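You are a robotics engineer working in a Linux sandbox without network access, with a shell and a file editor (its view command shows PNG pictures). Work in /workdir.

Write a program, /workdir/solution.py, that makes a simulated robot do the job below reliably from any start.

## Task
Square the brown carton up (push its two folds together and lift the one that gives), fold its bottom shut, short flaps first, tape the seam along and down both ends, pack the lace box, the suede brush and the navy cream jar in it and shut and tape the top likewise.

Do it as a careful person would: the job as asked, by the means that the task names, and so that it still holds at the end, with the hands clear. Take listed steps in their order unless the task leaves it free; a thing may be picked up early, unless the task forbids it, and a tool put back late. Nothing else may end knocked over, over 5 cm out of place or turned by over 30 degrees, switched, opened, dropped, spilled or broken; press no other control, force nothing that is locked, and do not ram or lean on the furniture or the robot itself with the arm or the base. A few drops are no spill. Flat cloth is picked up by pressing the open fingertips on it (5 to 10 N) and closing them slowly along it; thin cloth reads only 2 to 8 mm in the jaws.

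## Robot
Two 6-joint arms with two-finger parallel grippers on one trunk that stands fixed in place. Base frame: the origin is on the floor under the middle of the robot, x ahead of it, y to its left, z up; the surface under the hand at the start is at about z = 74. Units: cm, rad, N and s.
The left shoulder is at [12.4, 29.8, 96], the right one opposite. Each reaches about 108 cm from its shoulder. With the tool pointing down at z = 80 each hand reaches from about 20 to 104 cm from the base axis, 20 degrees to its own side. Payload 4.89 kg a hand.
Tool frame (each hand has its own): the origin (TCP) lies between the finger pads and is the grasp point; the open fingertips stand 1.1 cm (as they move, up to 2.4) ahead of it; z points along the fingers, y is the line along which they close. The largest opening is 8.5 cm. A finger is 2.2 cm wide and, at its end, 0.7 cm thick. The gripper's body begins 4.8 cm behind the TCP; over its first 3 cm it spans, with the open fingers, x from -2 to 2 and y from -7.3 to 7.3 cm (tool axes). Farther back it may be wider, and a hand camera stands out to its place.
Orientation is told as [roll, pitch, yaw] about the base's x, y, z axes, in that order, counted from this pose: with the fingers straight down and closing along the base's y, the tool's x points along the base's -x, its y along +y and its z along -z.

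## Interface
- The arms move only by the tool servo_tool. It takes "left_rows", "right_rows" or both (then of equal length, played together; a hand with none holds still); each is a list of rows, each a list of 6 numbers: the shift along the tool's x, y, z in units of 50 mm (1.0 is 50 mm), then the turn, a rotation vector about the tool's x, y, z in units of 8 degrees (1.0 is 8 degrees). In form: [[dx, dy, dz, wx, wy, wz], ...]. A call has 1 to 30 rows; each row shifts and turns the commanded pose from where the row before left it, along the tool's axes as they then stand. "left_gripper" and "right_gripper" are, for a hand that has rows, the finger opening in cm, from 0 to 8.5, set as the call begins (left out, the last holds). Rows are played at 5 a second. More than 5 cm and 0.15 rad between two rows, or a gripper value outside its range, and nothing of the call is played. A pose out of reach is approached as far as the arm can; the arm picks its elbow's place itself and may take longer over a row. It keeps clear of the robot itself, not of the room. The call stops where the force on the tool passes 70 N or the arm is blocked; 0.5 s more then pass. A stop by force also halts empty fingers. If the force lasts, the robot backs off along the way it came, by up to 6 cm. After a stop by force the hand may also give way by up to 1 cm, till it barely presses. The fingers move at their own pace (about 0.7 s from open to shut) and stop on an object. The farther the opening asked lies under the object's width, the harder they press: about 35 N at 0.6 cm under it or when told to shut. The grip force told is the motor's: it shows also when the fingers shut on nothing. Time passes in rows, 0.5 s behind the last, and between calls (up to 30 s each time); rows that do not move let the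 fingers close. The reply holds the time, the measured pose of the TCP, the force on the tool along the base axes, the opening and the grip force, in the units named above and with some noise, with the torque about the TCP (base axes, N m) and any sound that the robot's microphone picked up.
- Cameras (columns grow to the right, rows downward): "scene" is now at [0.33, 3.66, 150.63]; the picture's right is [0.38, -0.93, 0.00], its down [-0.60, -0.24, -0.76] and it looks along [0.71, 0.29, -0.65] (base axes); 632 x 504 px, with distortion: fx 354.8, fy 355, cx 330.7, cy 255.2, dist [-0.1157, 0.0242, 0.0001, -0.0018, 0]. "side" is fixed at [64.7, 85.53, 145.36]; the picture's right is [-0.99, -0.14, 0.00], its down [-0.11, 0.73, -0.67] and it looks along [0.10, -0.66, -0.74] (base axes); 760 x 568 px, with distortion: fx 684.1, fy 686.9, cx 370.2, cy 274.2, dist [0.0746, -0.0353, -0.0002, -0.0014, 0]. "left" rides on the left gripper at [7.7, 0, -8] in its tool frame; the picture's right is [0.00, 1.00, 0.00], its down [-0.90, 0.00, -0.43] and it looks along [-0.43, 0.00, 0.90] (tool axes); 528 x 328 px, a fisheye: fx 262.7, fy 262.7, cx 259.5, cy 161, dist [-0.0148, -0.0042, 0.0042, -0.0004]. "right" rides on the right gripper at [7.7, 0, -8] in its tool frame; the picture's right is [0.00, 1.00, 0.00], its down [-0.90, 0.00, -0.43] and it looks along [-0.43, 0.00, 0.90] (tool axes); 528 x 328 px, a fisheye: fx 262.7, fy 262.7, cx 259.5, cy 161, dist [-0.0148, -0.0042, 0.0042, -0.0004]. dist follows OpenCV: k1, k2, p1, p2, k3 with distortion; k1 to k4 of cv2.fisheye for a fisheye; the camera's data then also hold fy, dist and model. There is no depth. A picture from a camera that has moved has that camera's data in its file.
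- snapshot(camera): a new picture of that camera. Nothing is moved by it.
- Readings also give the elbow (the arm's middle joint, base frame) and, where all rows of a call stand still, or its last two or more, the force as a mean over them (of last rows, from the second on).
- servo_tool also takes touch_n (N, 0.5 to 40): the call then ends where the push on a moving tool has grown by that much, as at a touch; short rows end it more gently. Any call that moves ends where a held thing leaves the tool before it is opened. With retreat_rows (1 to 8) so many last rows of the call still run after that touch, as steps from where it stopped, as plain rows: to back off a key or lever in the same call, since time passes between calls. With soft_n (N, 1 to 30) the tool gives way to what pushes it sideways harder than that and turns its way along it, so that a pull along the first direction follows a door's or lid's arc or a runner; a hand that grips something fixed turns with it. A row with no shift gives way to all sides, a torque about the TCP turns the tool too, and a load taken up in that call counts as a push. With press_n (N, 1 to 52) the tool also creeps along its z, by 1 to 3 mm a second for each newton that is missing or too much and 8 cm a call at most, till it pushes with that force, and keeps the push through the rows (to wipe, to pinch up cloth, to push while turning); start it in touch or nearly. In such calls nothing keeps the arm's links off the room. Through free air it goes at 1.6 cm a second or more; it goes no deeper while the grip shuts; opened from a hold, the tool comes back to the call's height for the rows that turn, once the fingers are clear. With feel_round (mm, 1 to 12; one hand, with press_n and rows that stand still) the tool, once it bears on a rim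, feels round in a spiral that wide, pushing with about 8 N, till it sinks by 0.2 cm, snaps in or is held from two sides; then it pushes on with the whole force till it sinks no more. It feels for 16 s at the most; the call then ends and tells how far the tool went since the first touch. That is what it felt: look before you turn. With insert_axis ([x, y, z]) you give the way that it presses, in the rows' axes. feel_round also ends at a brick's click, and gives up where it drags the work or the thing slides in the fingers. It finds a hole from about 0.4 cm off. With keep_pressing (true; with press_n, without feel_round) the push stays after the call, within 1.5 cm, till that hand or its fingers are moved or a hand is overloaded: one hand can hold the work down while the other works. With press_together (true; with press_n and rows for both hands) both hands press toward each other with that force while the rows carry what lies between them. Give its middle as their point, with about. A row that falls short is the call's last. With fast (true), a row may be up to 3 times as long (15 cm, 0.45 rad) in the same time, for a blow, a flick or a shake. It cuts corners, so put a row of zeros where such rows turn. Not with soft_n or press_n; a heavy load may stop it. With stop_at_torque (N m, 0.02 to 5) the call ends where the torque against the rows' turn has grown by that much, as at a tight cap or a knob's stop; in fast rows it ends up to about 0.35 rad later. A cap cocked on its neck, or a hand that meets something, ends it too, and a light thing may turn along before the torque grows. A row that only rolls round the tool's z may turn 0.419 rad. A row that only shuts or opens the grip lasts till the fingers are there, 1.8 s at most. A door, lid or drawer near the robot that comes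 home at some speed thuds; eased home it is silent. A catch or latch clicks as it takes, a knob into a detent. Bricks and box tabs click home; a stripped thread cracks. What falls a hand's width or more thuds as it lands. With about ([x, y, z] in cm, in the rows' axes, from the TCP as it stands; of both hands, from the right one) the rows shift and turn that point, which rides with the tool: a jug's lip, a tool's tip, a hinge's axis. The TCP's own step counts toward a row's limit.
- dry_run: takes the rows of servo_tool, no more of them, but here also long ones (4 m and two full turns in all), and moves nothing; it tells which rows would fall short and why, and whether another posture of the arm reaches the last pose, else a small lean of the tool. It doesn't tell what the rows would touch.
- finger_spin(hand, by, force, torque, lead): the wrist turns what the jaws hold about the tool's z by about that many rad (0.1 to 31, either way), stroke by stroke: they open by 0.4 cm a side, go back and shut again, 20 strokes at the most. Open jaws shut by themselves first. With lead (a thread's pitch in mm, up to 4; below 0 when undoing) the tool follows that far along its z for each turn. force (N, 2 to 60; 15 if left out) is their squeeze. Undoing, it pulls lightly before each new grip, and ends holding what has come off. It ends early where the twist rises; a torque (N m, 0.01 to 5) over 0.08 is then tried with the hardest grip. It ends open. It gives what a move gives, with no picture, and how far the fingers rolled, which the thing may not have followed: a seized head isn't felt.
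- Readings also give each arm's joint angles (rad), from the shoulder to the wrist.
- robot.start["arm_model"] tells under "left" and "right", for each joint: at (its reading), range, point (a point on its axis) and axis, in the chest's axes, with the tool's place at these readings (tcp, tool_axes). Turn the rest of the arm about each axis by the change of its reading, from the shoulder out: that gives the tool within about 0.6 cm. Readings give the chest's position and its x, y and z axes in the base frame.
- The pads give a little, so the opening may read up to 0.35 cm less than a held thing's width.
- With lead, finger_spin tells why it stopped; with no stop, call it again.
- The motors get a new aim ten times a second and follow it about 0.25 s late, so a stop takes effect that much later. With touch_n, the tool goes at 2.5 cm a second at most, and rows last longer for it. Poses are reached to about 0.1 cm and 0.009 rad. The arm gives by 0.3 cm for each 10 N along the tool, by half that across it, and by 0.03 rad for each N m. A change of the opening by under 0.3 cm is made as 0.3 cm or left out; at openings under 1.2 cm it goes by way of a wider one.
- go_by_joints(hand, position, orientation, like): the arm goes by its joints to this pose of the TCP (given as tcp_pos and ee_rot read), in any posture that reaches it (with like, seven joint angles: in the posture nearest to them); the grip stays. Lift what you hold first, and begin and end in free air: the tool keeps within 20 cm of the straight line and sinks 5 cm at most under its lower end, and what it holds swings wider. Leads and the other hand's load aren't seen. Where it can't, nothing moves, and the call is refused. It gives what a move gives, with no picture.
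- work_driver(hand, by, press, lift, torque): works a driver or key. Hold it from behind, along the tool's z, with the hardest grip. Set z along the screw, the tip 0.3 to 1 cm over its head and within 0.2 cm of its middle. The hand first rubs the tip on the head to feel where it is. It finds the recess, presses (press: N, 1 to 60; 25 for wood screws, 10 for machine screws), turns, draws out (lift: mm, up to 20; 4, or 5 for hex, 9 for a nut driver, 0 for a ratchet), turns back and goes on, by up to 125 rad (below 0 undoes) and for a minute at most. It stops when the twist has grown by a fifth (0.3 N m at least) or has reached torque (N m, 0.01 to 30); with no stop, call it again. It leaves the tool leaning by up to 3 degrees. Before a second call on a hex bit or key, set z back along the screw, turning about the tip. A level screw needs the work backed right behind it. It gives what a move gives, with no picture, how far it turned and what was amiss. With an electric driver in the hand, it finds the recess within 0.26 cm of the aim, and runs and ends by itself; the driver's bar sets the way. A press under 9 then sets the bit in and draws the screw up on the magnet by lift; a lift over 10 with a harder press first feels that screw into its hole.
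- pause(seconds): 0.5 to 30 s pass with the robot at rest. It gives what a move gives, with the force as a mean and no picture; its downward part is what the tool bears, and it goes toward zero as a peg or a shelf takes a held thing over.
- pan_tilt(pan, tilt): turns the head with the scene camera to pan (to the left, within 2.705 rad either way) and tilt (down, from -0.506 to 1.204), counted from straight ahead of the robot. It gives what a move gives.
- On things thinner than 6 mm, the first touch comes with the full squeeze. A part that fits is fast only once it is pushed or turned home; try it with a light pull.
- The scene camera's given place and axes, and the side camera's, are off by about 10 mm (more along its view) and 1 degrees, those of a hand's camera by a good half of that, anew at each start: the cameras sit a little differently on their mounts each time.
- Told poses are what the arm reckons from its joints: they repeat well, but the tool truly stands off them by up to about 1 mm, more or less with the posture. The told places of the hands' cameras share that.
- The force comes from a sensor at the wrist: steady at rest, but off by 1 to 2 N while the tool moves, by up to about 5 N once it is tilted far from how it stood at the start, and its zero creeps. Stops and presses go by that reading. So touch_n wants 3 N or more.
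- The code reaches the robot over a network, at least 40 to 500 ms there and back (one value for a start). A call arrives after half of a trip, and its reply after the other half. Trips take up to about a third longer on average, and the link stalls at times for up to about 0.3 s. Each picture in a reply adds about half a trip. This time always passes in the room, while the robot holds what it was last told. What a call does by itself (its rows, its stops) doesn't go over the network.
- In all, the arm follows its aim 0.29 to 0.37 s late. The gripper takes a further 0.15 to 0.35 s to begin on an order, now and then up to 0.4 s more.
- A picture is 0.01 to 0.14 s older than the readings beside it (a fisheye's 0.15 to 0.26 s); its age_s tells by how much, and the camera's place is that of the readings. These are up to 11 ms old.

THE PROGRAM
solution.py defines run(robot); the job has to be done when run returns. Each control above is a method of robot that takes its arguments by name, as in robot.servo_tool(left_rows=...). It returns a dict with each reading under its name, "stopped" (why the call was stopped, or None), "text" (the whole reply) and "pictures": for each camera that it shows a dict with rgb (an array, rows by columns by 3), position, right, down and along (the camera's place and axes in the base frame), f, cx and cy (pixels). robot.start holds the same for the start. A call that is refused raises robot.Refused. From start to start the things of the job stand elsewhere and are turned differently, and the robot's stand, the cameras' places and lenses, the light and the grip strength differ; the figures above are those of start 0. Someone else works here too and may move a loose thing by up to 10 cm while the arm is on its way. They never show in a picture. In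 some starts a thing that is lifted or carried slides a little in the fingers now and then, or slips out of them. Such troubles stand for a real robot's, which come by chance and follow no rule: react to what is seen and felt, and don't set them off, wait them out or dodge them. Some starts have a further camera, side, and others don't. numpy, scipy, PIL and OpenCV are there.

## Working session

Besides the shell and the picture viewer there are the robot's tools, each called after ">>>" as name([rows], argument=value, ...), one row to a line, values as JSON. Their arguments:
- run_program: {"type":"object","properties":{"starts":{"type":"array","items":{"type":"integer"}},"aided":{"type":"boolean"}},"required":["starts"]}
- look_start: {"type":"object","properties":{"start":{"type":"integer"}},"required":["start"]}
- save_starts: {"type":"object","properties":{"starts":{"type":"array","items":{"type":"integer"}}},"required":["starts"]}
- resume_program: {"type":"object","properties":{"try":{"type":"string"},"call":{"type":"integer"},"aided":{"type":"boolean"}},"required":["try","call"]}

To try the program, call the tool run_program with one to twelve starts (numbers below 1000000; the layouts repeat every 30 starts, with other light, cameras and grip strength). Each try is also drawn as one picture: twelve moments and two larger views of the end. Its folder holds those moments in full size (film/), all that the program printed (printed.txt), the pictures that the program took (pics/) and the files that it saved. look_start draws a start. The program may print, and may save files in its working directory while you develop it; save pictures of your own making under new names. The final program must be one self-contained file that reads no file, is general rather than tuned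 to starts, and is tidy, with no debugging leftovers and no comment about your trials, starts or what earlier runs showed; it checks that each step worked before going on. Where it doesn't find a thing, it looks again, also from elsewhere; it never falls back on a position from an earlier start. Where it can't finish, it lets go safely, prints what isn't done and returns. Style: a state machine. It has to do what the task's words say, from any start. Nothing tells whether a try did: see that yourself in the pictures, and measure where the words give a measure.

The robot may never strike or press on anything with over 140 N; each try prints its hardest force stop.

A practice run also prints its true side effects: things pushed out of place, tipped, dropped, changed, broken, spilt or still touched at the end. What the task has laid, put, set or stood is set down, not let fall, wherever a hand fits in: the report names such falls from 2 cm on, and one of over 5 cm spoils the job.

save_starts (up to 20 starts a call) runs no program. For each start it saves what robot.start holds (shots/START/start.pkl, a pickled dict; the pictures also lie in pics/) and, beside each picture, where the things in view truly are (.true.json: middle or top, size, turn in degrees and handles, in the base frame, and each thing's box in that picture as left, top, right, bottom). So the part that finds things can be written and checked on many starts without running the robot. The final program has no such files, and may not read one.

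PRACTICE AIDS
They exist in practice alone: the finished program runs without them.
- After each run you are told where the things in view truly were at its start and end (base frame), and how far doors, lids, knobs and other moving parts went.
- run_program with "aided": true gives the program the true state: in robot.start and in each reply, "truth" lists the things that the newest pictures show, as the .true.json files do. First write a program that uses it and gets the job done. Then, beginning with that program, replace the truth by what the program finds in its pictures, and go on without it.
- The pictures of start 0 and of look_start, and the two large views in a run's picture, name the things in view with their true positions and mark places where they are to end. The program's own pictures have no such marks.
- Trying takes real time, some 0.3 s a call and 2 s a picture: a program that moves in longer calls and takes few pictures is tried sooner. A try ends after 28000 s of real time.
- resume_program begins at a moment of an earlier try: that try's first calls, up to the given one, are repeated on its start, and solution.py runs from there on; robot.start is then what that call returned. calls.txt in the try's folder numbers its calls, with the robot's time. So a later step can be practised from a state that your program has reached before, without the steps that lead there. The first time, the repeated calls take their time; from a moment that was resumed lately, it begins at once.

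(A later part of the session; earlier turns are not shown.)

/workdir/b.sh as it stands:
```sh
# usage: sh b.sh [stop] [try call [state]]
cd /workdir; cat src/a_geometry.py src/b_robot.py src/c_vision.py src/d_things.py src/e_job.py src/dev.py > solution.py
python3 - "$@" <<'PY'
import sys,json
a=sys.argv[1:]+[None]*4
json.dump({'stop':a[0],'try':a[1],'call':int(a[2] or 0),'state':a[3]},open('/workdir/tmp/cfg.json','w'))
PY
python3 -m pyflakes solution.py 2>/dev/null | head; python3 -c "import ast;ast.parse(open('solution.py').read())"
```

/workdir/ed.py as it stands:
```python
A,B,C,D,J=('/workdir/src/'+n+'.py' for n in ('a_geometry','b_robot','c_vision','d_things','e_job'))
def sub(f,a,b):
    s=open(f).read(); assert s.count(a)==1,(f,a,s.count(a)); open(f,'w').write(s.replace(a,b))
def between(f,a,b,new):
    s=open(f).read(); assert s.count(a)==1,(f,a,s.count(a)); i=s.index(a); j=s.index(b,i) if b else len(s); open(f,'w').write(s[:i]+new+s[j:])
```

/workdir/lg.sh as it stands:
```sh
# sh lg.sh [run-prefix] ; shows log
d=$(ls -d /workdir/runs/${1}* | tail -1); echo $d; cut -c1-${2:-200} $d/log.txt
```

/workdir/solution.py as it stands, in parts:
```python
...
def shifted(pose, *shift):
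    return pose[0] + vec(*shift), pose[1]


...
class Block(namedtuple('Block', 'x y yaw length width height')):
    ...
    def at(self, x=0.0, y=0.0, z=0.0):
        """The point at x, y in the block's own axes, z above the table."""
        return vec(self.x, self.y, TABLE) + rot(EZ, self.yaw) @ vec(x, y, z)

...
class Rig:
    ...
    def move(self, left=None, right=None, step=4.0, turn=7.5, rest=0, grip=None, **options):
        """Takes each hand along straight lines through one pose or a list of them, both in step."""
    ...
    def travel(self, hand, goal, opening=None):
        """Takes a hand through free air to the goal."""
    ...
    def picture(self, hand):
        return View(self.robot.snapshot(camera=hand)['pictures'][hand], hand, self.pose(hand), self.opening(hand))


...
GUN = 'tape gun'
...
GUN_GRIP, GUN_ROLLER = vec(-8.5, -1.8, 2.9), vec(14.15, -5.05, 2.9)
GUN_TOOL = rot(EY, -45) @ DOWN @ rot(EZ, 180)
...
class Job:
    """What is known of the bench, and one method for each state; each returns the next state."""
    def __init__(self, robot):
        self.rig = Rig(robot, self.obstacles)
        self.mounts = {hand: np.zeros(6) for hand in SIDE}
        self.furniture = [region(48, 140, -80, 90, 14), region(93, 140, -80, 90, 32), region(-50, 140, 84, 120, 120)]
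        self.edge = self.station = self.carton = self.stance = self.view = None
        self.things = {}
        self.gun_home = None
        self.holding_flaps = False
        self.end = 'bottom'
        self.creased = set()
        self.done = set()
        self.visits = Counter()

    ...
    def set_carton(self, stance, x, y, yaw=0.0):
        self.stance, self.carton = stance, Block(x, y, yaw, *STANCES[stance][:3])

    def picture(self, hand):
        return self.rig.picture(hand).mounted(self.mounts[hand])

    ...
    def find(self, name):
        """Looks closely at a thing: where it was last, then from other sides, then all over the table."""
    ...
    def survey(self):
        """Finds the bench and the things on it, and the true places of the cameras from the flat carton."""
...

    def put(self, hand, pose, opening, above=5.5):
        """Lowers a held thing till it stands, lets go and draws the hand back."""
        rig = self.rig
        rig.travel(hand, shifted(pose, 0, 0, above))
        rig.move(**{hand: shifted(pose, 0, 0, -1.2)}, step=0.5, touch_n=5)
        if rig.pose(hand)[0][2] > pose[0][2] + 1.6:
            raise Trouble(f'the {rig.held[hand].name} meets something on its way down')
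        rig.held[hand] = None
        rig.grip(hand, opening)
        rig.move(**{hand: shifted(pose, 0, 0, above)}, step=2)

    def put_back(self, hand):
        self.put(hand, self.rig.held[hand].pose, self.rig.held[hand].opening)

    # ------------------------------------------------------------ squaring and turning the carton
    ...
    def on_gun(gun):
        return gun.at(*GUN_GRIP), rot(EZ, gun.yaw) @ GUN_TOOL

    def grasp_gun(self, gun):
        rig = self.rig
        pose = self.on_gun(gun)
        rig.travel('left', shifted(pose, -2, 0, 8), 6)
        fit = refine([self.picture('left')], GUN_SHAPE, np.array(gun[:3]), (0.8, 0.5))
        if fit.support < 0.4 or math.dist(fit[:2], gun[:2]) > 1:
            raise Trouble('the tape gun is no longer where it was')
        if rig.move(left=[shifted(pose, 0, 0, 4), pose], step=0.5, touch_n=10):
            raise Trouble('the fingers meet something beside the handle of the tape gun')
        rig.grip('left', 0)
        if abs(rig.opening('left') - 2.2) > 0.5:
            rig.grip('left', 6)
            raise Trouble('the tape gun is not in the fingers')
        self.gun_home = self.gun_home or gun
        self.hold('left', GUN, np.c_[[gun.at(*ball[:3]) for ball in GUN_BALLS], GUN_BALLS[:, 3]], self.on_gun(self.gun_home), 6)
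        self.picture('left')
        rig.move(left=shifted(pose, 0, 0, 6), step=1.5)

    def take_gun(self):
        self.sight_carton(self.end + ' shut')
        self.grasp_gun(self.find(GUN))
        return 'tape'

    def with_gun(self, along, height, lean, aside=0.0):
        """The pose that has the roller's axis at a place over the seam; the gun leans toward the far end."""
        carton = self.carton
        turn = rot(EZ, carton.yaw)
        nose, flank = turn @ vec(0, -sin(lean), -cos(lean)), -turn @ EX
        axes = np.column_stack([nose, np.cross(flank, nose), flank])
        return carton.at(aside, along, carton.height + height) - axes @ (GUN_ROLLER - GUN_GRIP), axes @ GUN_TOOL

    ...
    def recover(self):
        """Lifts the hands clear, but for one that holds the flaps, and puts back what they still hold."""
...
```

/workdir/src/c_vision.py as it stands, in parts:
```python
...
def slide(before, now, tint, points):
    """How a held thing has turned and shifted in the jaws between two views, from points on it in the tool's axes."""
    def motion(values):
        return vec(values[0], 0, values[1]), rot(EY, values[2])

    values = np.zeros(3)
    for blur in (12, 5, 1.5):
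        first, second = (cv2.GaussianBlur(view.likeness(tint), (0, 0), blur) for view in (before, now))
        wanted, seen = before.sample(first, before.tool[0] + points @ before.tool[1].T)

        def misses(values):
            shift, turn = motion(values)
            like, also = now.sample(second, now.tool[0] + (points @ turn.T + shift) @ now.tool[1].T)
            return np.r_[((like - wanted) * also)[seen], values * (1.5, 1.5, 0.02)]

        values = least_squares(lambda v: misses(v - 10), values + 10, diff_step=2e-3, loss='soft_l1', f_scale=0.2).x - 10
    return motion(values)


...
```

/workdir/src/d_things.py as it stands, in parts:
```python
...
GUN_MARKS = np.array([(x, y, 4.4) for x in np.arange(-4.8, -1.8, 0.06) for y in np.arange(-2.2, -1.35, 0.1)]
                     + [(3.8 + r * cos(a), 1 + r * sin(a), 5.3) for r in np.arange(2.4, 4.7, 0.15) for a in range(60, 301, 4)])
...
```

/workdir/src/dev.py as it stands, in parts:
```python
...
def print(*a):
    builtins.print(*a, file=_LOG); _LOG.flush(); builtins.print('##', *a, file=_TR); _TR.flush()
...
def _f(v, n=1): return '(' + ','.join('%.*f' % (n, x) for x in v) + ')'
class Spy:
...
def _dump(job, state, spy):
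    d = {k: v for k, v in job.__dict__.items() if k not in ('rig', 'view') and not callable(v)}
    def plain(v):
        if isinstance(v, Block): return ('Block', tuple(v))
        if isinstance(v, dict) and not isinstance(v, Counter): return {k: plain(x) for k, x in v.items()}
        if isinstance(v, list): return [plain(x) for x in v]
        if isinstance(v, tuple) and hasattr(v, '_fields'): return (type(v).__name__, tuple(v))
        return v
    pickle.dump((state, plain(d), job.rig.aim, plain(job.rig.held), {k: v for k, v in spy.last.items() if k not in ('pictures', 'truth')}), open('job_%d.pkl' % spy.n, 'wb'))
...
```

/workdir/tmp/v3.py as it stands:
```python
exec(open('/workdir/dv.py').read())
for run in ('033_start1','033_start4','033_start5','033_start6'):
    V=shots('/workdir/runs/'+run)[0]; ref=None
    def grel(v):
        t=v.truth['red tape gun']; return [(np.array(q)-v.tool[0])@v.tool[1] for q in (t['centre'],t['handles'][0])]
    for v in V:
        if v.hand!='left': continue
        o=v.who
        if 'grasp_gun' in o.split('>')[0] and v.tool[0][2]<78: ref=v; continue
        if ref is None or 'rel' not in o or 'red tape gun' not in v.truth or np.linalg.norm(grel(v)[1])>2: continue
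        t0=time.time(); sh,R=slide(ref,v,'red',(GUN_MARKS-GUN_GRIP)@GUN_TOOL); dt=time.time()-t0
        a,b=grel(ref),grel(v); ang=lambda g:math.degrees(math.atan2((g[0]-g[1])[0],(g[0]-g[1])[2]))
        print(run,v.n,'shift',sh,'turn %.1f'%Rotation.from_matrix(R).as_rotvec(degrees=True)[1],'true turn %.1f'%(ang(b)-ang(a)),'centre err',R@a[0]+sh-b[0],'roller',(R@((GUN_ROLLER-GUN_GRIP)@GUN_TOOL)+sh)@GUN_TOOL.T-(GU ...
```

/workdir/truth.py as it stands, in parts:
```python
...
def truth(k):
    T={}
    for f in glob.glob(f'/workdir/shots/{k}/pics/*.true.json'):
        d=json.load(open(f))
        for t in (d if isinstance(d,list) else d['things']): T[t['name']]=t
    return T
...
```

```bash
cd /workdir && python3 - <<'E'
from ed import *
sub(C,"values * (1.5, 1.5, 0.02)]","values * (5, 5, 0.02)]")
sub(C,"loss='soft_l1', f_scale=0.2)","x_scale=(1, 1, 5))")
sub(J,"        self.gun_home = None\n        self.holding_flaps","        self.gun_home = self.gun_view = self.gun_slide = None\n        self.holding_flaps")
sub(J,"""self.on_gun(self.gun_home), 6)
        self.picture('left')
""","""self.on_gun(self.gun_home), 6)
        self.gun_view, self.gun_slide = self.picture('left'), (np.zeros(3), np.eye(3))
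""")
sub(J,"""    def take_gun(self):""","""    def watch_gun(self):
        \"\"\"Looks how far the gun has slid in the jaws since it was grasped.\"\"\"
        self.gun_slide = slide(self.gun_view, self.picture('left'), 'red', (GUN_MARKS - GUN_GRIP) @ GUN_TOOL)

    def despite_slide(self, pose):
        shift, turn = self.gun_slide
        return pose[0] - pose[1] @ turn.T @ shift, pose[1] @ turn.T

    def take_gun(self):""")
sub(J,"        return carton.at(aside, along, carton.height + height) - axes @ (GUN_ROLLER - GUN_GRIP), axes @ GUN_TOOL","""        roller = carton.at(aside, along, carton.height + height)
        return self.despite_slide((roller - axes @ (GUN_ROLLER - GUN_GRIP), axes @ GUN_TOOL))""")
sub(J,"""        self.put(hand, self.rig.held[hand].pose, self.rig.held[hand].opening)
""","""        name, _, _, pose, opening = self.rig.held[hand]
        if name == GUN:
            self.rig.travel(hand, shifted(self.despite_slide(pose), 0, 0, 7))
            self.watch_gun()
            pose = self.despite_slide(pose)
        self.put(hand, pose, opening, slack=3.0)
        self.things[name] = self.gun_home if name == GUN else self.things[name]
""")
sub(J,"def put(self, hand, pose, opening, above=5.5):","def put(self, hand, pose, opening, above=5.5, slack=1.6):")
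sub(J,"> pose[0][2] + 1.6:","> pose[0][2] + slack:")
sub('/workdir/src/dev.py',"('rig', 'view')","('rig', 'view', 'gun_view')")
E
python3 tmp/v3.py | grep -E "start[456]" | cut -c1-150 | awk 'NR%3!=1'
cat > tmp/x3.py <<'E'

def rel(spy, job, tag):
    job.watch_gun(); sh, R = job.gun_slide
    t = spy.truth.get('red tape gun'); p, A = job.rig.pose('left')
    print('   ', spy.n, tag, 'rel', _f((np.array(t['centre']) - p) @ A, 2), 'yaw', t['yaw'], 'tilt', t.get('tilt'), 'est', _f(sh, 2), '%.1f' % Rotation.from_matrix(R).as_rotvec(degrees=True)[1])
def run(robot):
    spy = Spy(robot); job = Job(spy); rig = job.rig
    job.survey()
    for k in range(7):
        try:
            print(spy.n, 't%.0f' % spy.last['clock'])
            b = job.find(GUN); print('   gun', _f(b[:3]))
            job.grasp_gun(b)
            job.set_carton('top shut' if k % 2 else 'bottom shut', *job.station)
            rig.travel('left', job.with_gun(12, 8, 55, 7))
            rig.move(left=job.with_gun(-12, 7, 5, 7), step=3); rel(spy, job, 'a')
            rig.move(left=[job.with_gun(-12, 2, 5), job.with_gun(12, 2, 55), job.with_gun(16, 0, 55)], step=1); rel(spy, job, 'b')
            job.put_back('left')
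            job.carton = None
        except Trouble as e:
            print('   TROUBLE', e, spy.n, _f(rig.pose('left')[0]))
            try: job.recover()
            except Trouble as e: print('   TROUBLE2', e); break
E
sh b.sh; cat tmp/x3.py >> solution.py
```

```text
033_start4 34 shift [-0.18  0.   -0.03] turn -4.5 true turn -3.1 centre err [-0.08 -0.04  0.11] roller [-0.22  0.   -1.89] yaw -86.0 0.05s
033_start4 37 shift [-0.16  0.    0.02] turn -4.7 true turn -2.7 centre err [-0.14 -0.16  0.12] roller [-0.18  0.   -1.98] yaw -85.0 0.05s
033_start4 87 shift [-0.03  0.   -0.03] turn -0.5 true turn 0.0 centre err [-0.05 -0.01  0.03] roller [-0.04  0.   -0.2 ] yaw -90.0 0.05s
033_start4 90 shift [0.02 0.   0.02] turn 0.0 true turn 0.5 centre err [-0.06 -0.06  0.07] roller [0.03 0.   0.  ] yaw -91.0 0.04s
033_start4 140 shift [-0.04  0.   -0.03] turn -0.5 true turn 0.0 centre err [-0.06 -0.12  0.08] roller [-0.05  0.   -0.23] yaw -90.0 0.04s
033_start4 143 shift [-0.04  0.   -0.  ] turn -0.5 true turn 0.2 centre err [-0.03 -0.14  0.1 ] roller [-0.03  0.   -0.23] yaw -90.0 0.04s
033_start5 30 shift [-0.14  0.   -0.07] turn -6.2 true turn -4.2 centre err [-0.16 -0.08 -0.  ] roller [-0.29  0.   -2.48] yaw -85.0 0.05s
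033_start5 33 shift [-0.1   0.   -0.03] turn -6.6 true turn -4.4 centre err [-0.16 -0.13  0.11] roller [-0.24  0.   -2.66] yaw -85.0 0.05s
033_start6 29 shift [ 0.05  0.   -0.04] turn 0.4 true turn -0.1 centre err [ 0.08  0.06 -0.08] roller [0.01 0.   0.22] yaw -90.0 0.05s
033_start6 32 shift [0.15 0.   0.05] turn -0.3 true turn -0.3 centre err [ 0.14 -0.03 -0.01] roller [ 0.14  0.   -0.06] yaw -90.0 0.04s
033_start6 79 shift [0.09 0.   0.  ] turn 0.3 true turn -0.2 centre err [ 0.11 -0.01 -0.06] roller [0.06 0.   0.2 ] yaw -89.0 0.04s
033_start6 82 shift [0.11 0.   0.01] turn 0.3 true turn 0.5 centre err [0.15 0.01 0.04] roller [0.08 0.   0.19] yaw -90.0 0.04s
033_start6 129 shift [0.15 0.   0.02] turn 0.2 true turn -0.2 centre err [ 0.22 -0.01 -0.01] roller [0.12 0.   0.15] yaw -89.0 0.04s
033_start6 132 shift [0.18 0.   0.04] turn 0.0 true turn -0.5 centre err [ 0.17 -0.01 -0.02] roller [0.15 0.   0.11] yaw -90.0 0.05s
```

>>> run_program(starts=[1,5], aided=true)

```text
start 1: the program ran to its end; ended at 332 s after 120 calls; force stops 0; side effects: tape gun is still touched; picture: runs/034_start1/film.png
truly, at the start (base frame, cm): brown carton middle [82.3, 36.0, 74.2], turned -90.0 degrees; lace box middle [98.7, -0.7, 75.4], turned 54.0 degrees; brown carton inside top [77.9, 36.0, 82.8], turned -90.0 degrees; suede brush middle [83.8, 0.2, 76.0], turned -24.0 degrees; navy cream jar middle [72.3, 1.3, 76.1], turned -90.0 degrees; brown carton right bottom flap middle [73.3, 15.5, 74.5], turned to -0.0 degrees (shut 90.0, open 0.0); brown carton back bottom flap middle [72.9, 19.0, 75.2], turned to 0.0 degrees (shut 90.0, open 0.0); brown carton left bottom flap middle [73.3, 39.5, 74.9], turned to 0.0 degrees (shut 90.0, open 0.0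); polishing cloth middle [86.1, -20.9, 76.1], its own corners [[80.2, -13.9, 74.2], [78.0, -23.5, 74.2], [93.2, -21.1, 74.2], [91.5, -9.6, 74.3]], 30% lying open; brown carton front bottom flap middle [72.9, 36.0, 74.2], turned to 0.0 degrees (shut 90.0, open 0.0)
truly, at the end (base frame, cm): brown carton middle [82.3, 36.0, 74.2], turned -90.0 degrees; lace box middle [98.7, -0.7, 75.4], turned 54.0 degrees; brown carton inside top [77.9, 36.0, 82.8], turned -90.0 degrees; suede brush middle [83.8, 0.2, 76.0], turned -24.0 degrees; navy cream jar middle [72.3, 1.3, 76.1], turned -90.0 degrees; red tape gun middle [87.2, 57.2, 83.1], turned 9.0 degrees; brown carton left wall middle [82.3, 39.5, 74.9], turned to 2.0 degrees (shut 90.0, open 0.0); brown carton left bottom flap middle [73.3, 39.5, 74.9], turned to 0.0 degrees (shut 90.0, open 0.0); brown carton left top flap middle [91.3, 39.5, 74.9], turned to 0.0 degrees (shut 90.0, open 0.0); brown carton front bottom flap middle [72.9, 36.0, 74.2], turned to 0.0 degrees (shut 90.0, open 0.0); brown carton front top flap middle [91.7, 36.0, 74.2], turned to 0.0 degrees (shut 90.0, open 0.0); brown carton back wall middle [82.3, 19.0, 75.2], turned to 178.0 degrees (shut 90.0, open 0.0); brown carton back bottom flap middle [72.9, 19.0, 75.2], turned to 0.0 degrees (shut 90.0, open 0.0); brown carton back top flap middle [91.7, 19.0, 75.2], turned to 0.0 degrees (shut 90.0, open 0.0); brown carton right bottom flap middle [73.3, 15.5, 74.5], turned to -0.0 degrees (shut 90.0, open 0.0); leaflet middle [115.7, 27.5, 87.3], turned -90.0 degrees
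truly, parts that move: brown carton right bottom flap turns from 90 (shut) to 0 (open) degrees: -0 at the start, -0 to -0 on the way, -0 at the end; brown carton back bottom flap turns from 90 (shut) to 0 (open) degrees: 0 at the start, 0 to 0 on the way, 0 at the end; brown carton left bottom flap turns from 90 (shut) to 0 (open) degrees: 0 at the start, 0 to 0 on the way, 0 at the end; brown carton front bottom flap turns from 90 (shut) to 0 (open) degrees: 0 at the start, 0 to 0 on the way, 0 at the end; brown carton back wall turns from 90 (shut) to 0 (open) degrees: 178 at the start, 178 to 178 on the way, 178 at the end; brown carton back top flap turns from 90 (shut) to 0 (open) degrees: 0 at the start, 0 to 0 on the way, 0 at the end; brown carton left wall turns from 90 (shut) to 0 (open) degrees: 2 at the start, 2 to 2 on the way, 2 at the end; brown carton front top flap turns from 90 (shut) to 0 (open) degrees: 0 at the start, 0 to 0 on the way, 0 at the end

start 5: the program ran to its end; ended at 320 s after 122 calls; force stops 0; side effects: tape gun is still touched; picture: runs/034_start5/film.png
truly, at the start (base frame, cm): brown carton middle [76.7, 35.5, 74.2], turned -62.0 degrees; lace box middle [100.8, 3.9, 75.3], turned 35.0 degrees; brown carton inside top [72.8, 33.4, 82.8], turned -62.0 degrees; suede brush middle [89.1, 6.2, 76.0], turned 18.0 degrees; navy cream jar middle [72.8, -0.7, 76.1], turned -126.0 degrees; brown carton left bottom flap middle [67.1, 34.4, 74.9], turned to 0.0 degrees (shut 90.0, open 0.0); brown carton front bottom flap middle [68.4, 31.1, 74.2], turned to 0.0 degrees (shut 90.0, open 0.0); brown carton left wall middle [75.1, 38.6, 74.9], turned to 2.0 degrees (shut 90.0, open 0.0); brown carton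 back bottom flap middle [76.3, 16.1, 75.2], turned to 0.0 degrees (shut 90.0, open 0.0); brown carton right bottom flap middle [78.3, 13.2, 74.5], turned to -0.0 degrees (shut 90.0, open 0.0); brown carton left top flap middle [83.1, 42.8, 74.9], turned to 0.0 degrees (shut 90.0, open 0.0); polishing cloth middle [86.1, -20.9, 76.1], its own corners [[80.2, -13.9, 74.2], [78.0, -23.5, 74.2], [93.2, -21.1, 74.2], [91.5, -9.6, 74.3]], 30% lying open; brown carton front top flap middle [85.1, 39.9, 74.2], turned to 0.0 degrees (shut 90.0, open 0.0)
truly, at the end (base frame, cm): brown carton middle [76.7, 35.5, 74.2], turned -62.0 degrees; lace box middle [100.8, 3.9, 75.3], turned 35.0 degrees; brown carton inside top [72.8, 33.4, 82.8], turned -62.0 degrees; suede brush middle [89.1, 6.2, 76.0], turned 18.0 degrees; navy cream jar middle [72.8, -0.7, 76.1], turned -126.0 degrees; red tape gun middle [88.4, 59.3, 82.6], turned 13.0 degrees; brown carton left top flap middle [83.1, 42.8, 74.9], turned to 0.0 degrees (shut 90.0, open 0.0); brown carton front top flap middle [85.1, 39.9, 74.2], turned to 0.0 degrees (shut 90.0, open 0.0); brown carton left wall middle [75.1, 38.6, 74.9], turned to 2.0 degrees (shut 90.0, open 0.0); brown carton left bottom flap middle [67.1, 34.4, 74.9], turned to 0.0 degrees (shut 90.0, open 0.0); brown carton front bottom flap middle [68.4, 31.1, 74.2], turned to 0.0 degrees (shut 90.0, open 0.0); brown carton back top flap middle [93.0, 24.8, 75.2], turned to 0.0 degrees (shut 90.0, open 0.0); brown carton back wall middle [84.6, 20.5, 75.2], turned to 178.0 degrees (shut 90.0, open 0.0); brown carton right top flap middle [94.2, 21.5, 74.5], turned to -0.0 degrees (shut 90.0, open 0.0); brown carton back bottom flap middle [76.3, 16.1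, 75.2], turned to 0.0 degrees (shut 90.0, open 0.0); leaflet middle [117.3, 31.0, 87.3], turned -90.0 degrees
truly, parts that move: brown carton left bottom flap turns from 90 (shut) to 0 (open) degrees: 0 at the start, 0 to 0 on the way, 0 at the end; brown carton front bottom flap turns from 90 (shut) to 0 (open) degrees: 0 at the start, 0 to 0 on the way, 0 at the end; brown carton left wall turns from 90 (shut) to 0 (open) degrees: 2 at the start, 2 to 2 on the way, 2 at the end; brown carton back bottom flap turns from 90 (shut) to 0 (open) degrees: 0 at the start, 0 to 0 on the way, 0 at the end; brown carton right bottom flap turns from 90 (shut) to 0 (open) degrees: -0 at the start, -0 to -0 on the way, -0 at the end; brown carton left top flap turns from 90 (shut) to 0 (open) degrees: 0 at the start, 0 to 0 on the way, 0 at the end; brown carton front top flap turns from 90 (shut) to 0 (open) degrees: 0 at the start, 0 to 0 on the way, 0 at the end; brown carton back wall turns from 90 (shut) to 0 (open) degrees: 178 at the start, 178 to 178 on the way, 178 at the end
```

```bash
cd /workdir; for s in 1 5; do sh lg.sh 034_start$s 130 ; done
```

```text
/workdir/runs/034_start1
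18 t49
   gun (87.3,57.3,9.8)
    30 a rel (5.79,-1.60,6.06) yaw -89.0 tilt 90 est (0.06,0.00,0.05) -0.5
    33 b rel (5.84,-1.64,6.00) yaw -90.0 tilt 90 est (0.10,0.00,0.05) -1.2
40 t114
   gun (87.3,57.2,9.6)
    52 a rel (5.71,-1.54,6.21) yaw -80.0 tilt 91 est (0.08,0.00,0.10) -1.3
    55 b rel (5.78,-1.63,6.11) yaw -90.0 tilt 90 est (0.09,0.00,0.03) -1.3
61 t171
   gun (87.3,57.3,9.7)
    73 a rel (5.35,-1.57,6.36) yaw -59.0 tilt 93 est (-0.05,0.00,0.04) -4.7
    76 b rel (5.39,-1.68,6.26) yaw -92.0 tilt 89 est (-0.01,0.00,0.03) -4.7
82 t227
   gun (87.3,57.3,9.7)
    94 a rel (5.84,-1.54,6.21) yaw -86.0 tilt 90 est (0.12,0.00,0.11) -1.3
    97 b rel (5.84,-1.63,6.08) yaw -91.0 tilt 90 est (0.10,0.00,0.04) -1.1
103 t283
   gun (87.4,57.3,9.6)
    115 a rel (4.07,-1.59,7.49) yaw -26.0 tilt 101 est (-0.14,0.00,0.11) -13.3
    118 b rel (4.20,-1.66,7.41) yaw -93.0 tilt 88 est (-0.08,0.00,0.10) -13.6
   TROUBLE the left hand cannot reach [79. 54. 83.] 120 (79.2,54.0,84.1)
   TROUBLE2 the left hand cannot reach [79. 54. 84.]
/workdir/runs/034_start5
18 t45
   gun (88.6,59.5,12.7)
    30 a rel (5.97,-1.65,6.06) yaw -87.0 tilt 90 est (0.03,0.00,0.02) -0.0
    33 b rel (6.01,-1.64,6.01) yaw -89.0 tilt 90 est (0.09,0.00,0.01) -0.7
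40 t108
   gun (88.6,59.4,12.8)
    52 a rel (6.00,-1.64,6.03) yaw -88.0 tilt 90 est (0.03,0.00,0.03) -0.6
    55 b rel (6.08,-1.61,5.97) yaw -90.0 tilt 90 est (0.08,0.00,0.03) -1.3
61 t162
   gun (88.8,59.4,12.5)
    73 a rel (6.05,-1.72,5.99) yaw -93.0 tilt 90 est (0.05,0.00,0.02) -0.3
    76 b rel (6.04,-1.69,5.94) yaw -91.0 tilt 90 est (0.05,0.00,-0.02) -0.4
83 t218
   gun (88.5,59.5,12.6)
    95 a rel (6.05,-1.71,6.14) yaw -91.0 tilt 90 est (0.01,0.00,-0.01) 0.3
    98 b rel (6.00,-1.73,6.07) yaw -89.0 tilt 90 est (0.02,0.00,-0.01) -0.4
104 t271
   gun (88.8,59.4,12.0)
    116 a rel (6.08,-1.62,5.99) yaw -94.0 tilt 90 est (0.04,0.00,0.02) -0.2
    119 b rel (6.03,-1.64,5.98) yaw -91.0 tilt 90 est (0.09,0.00,0.02) -0.9
   TROUBLE the left hand cannot reach [81. 56. 83.] 122 (80.7,55.8,83.8)
   TROUBLE2 the left hand cannot reach [81. 56. 84.]
```

```bash
cd /workdir && wc -l src/*.py && cat b.sh
```

```text
  160 src/a_geometry.py
  184 src/b_robot.py
  233 src/c_vision.py
  111 src/d_things.py
   83 src/dev.py
  693 src/e_job.py
 1464 total
# usage: sh b.sh [stop] [try call [state]]
cd /workdir; cat src/a_geometry.py src/b_robot.py src/c_vision.py src/d_things.py src/e_job.py src/dev.py > solution.py
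python3 - "$@" <<'PY'
import sys,json
a=sys.argv[1:]+[None]*4
json.dump({'stop':a[0],'try':a[1],'call':int(a[2] or 0),'state':a[3]},open('/workdir/tmp/cfg.json','w'))
PY
python3 -m pyflakes solution.py 2>/dev/null | head; python3 -c "import ast;ast.parse(open('solution.py').read())"
```

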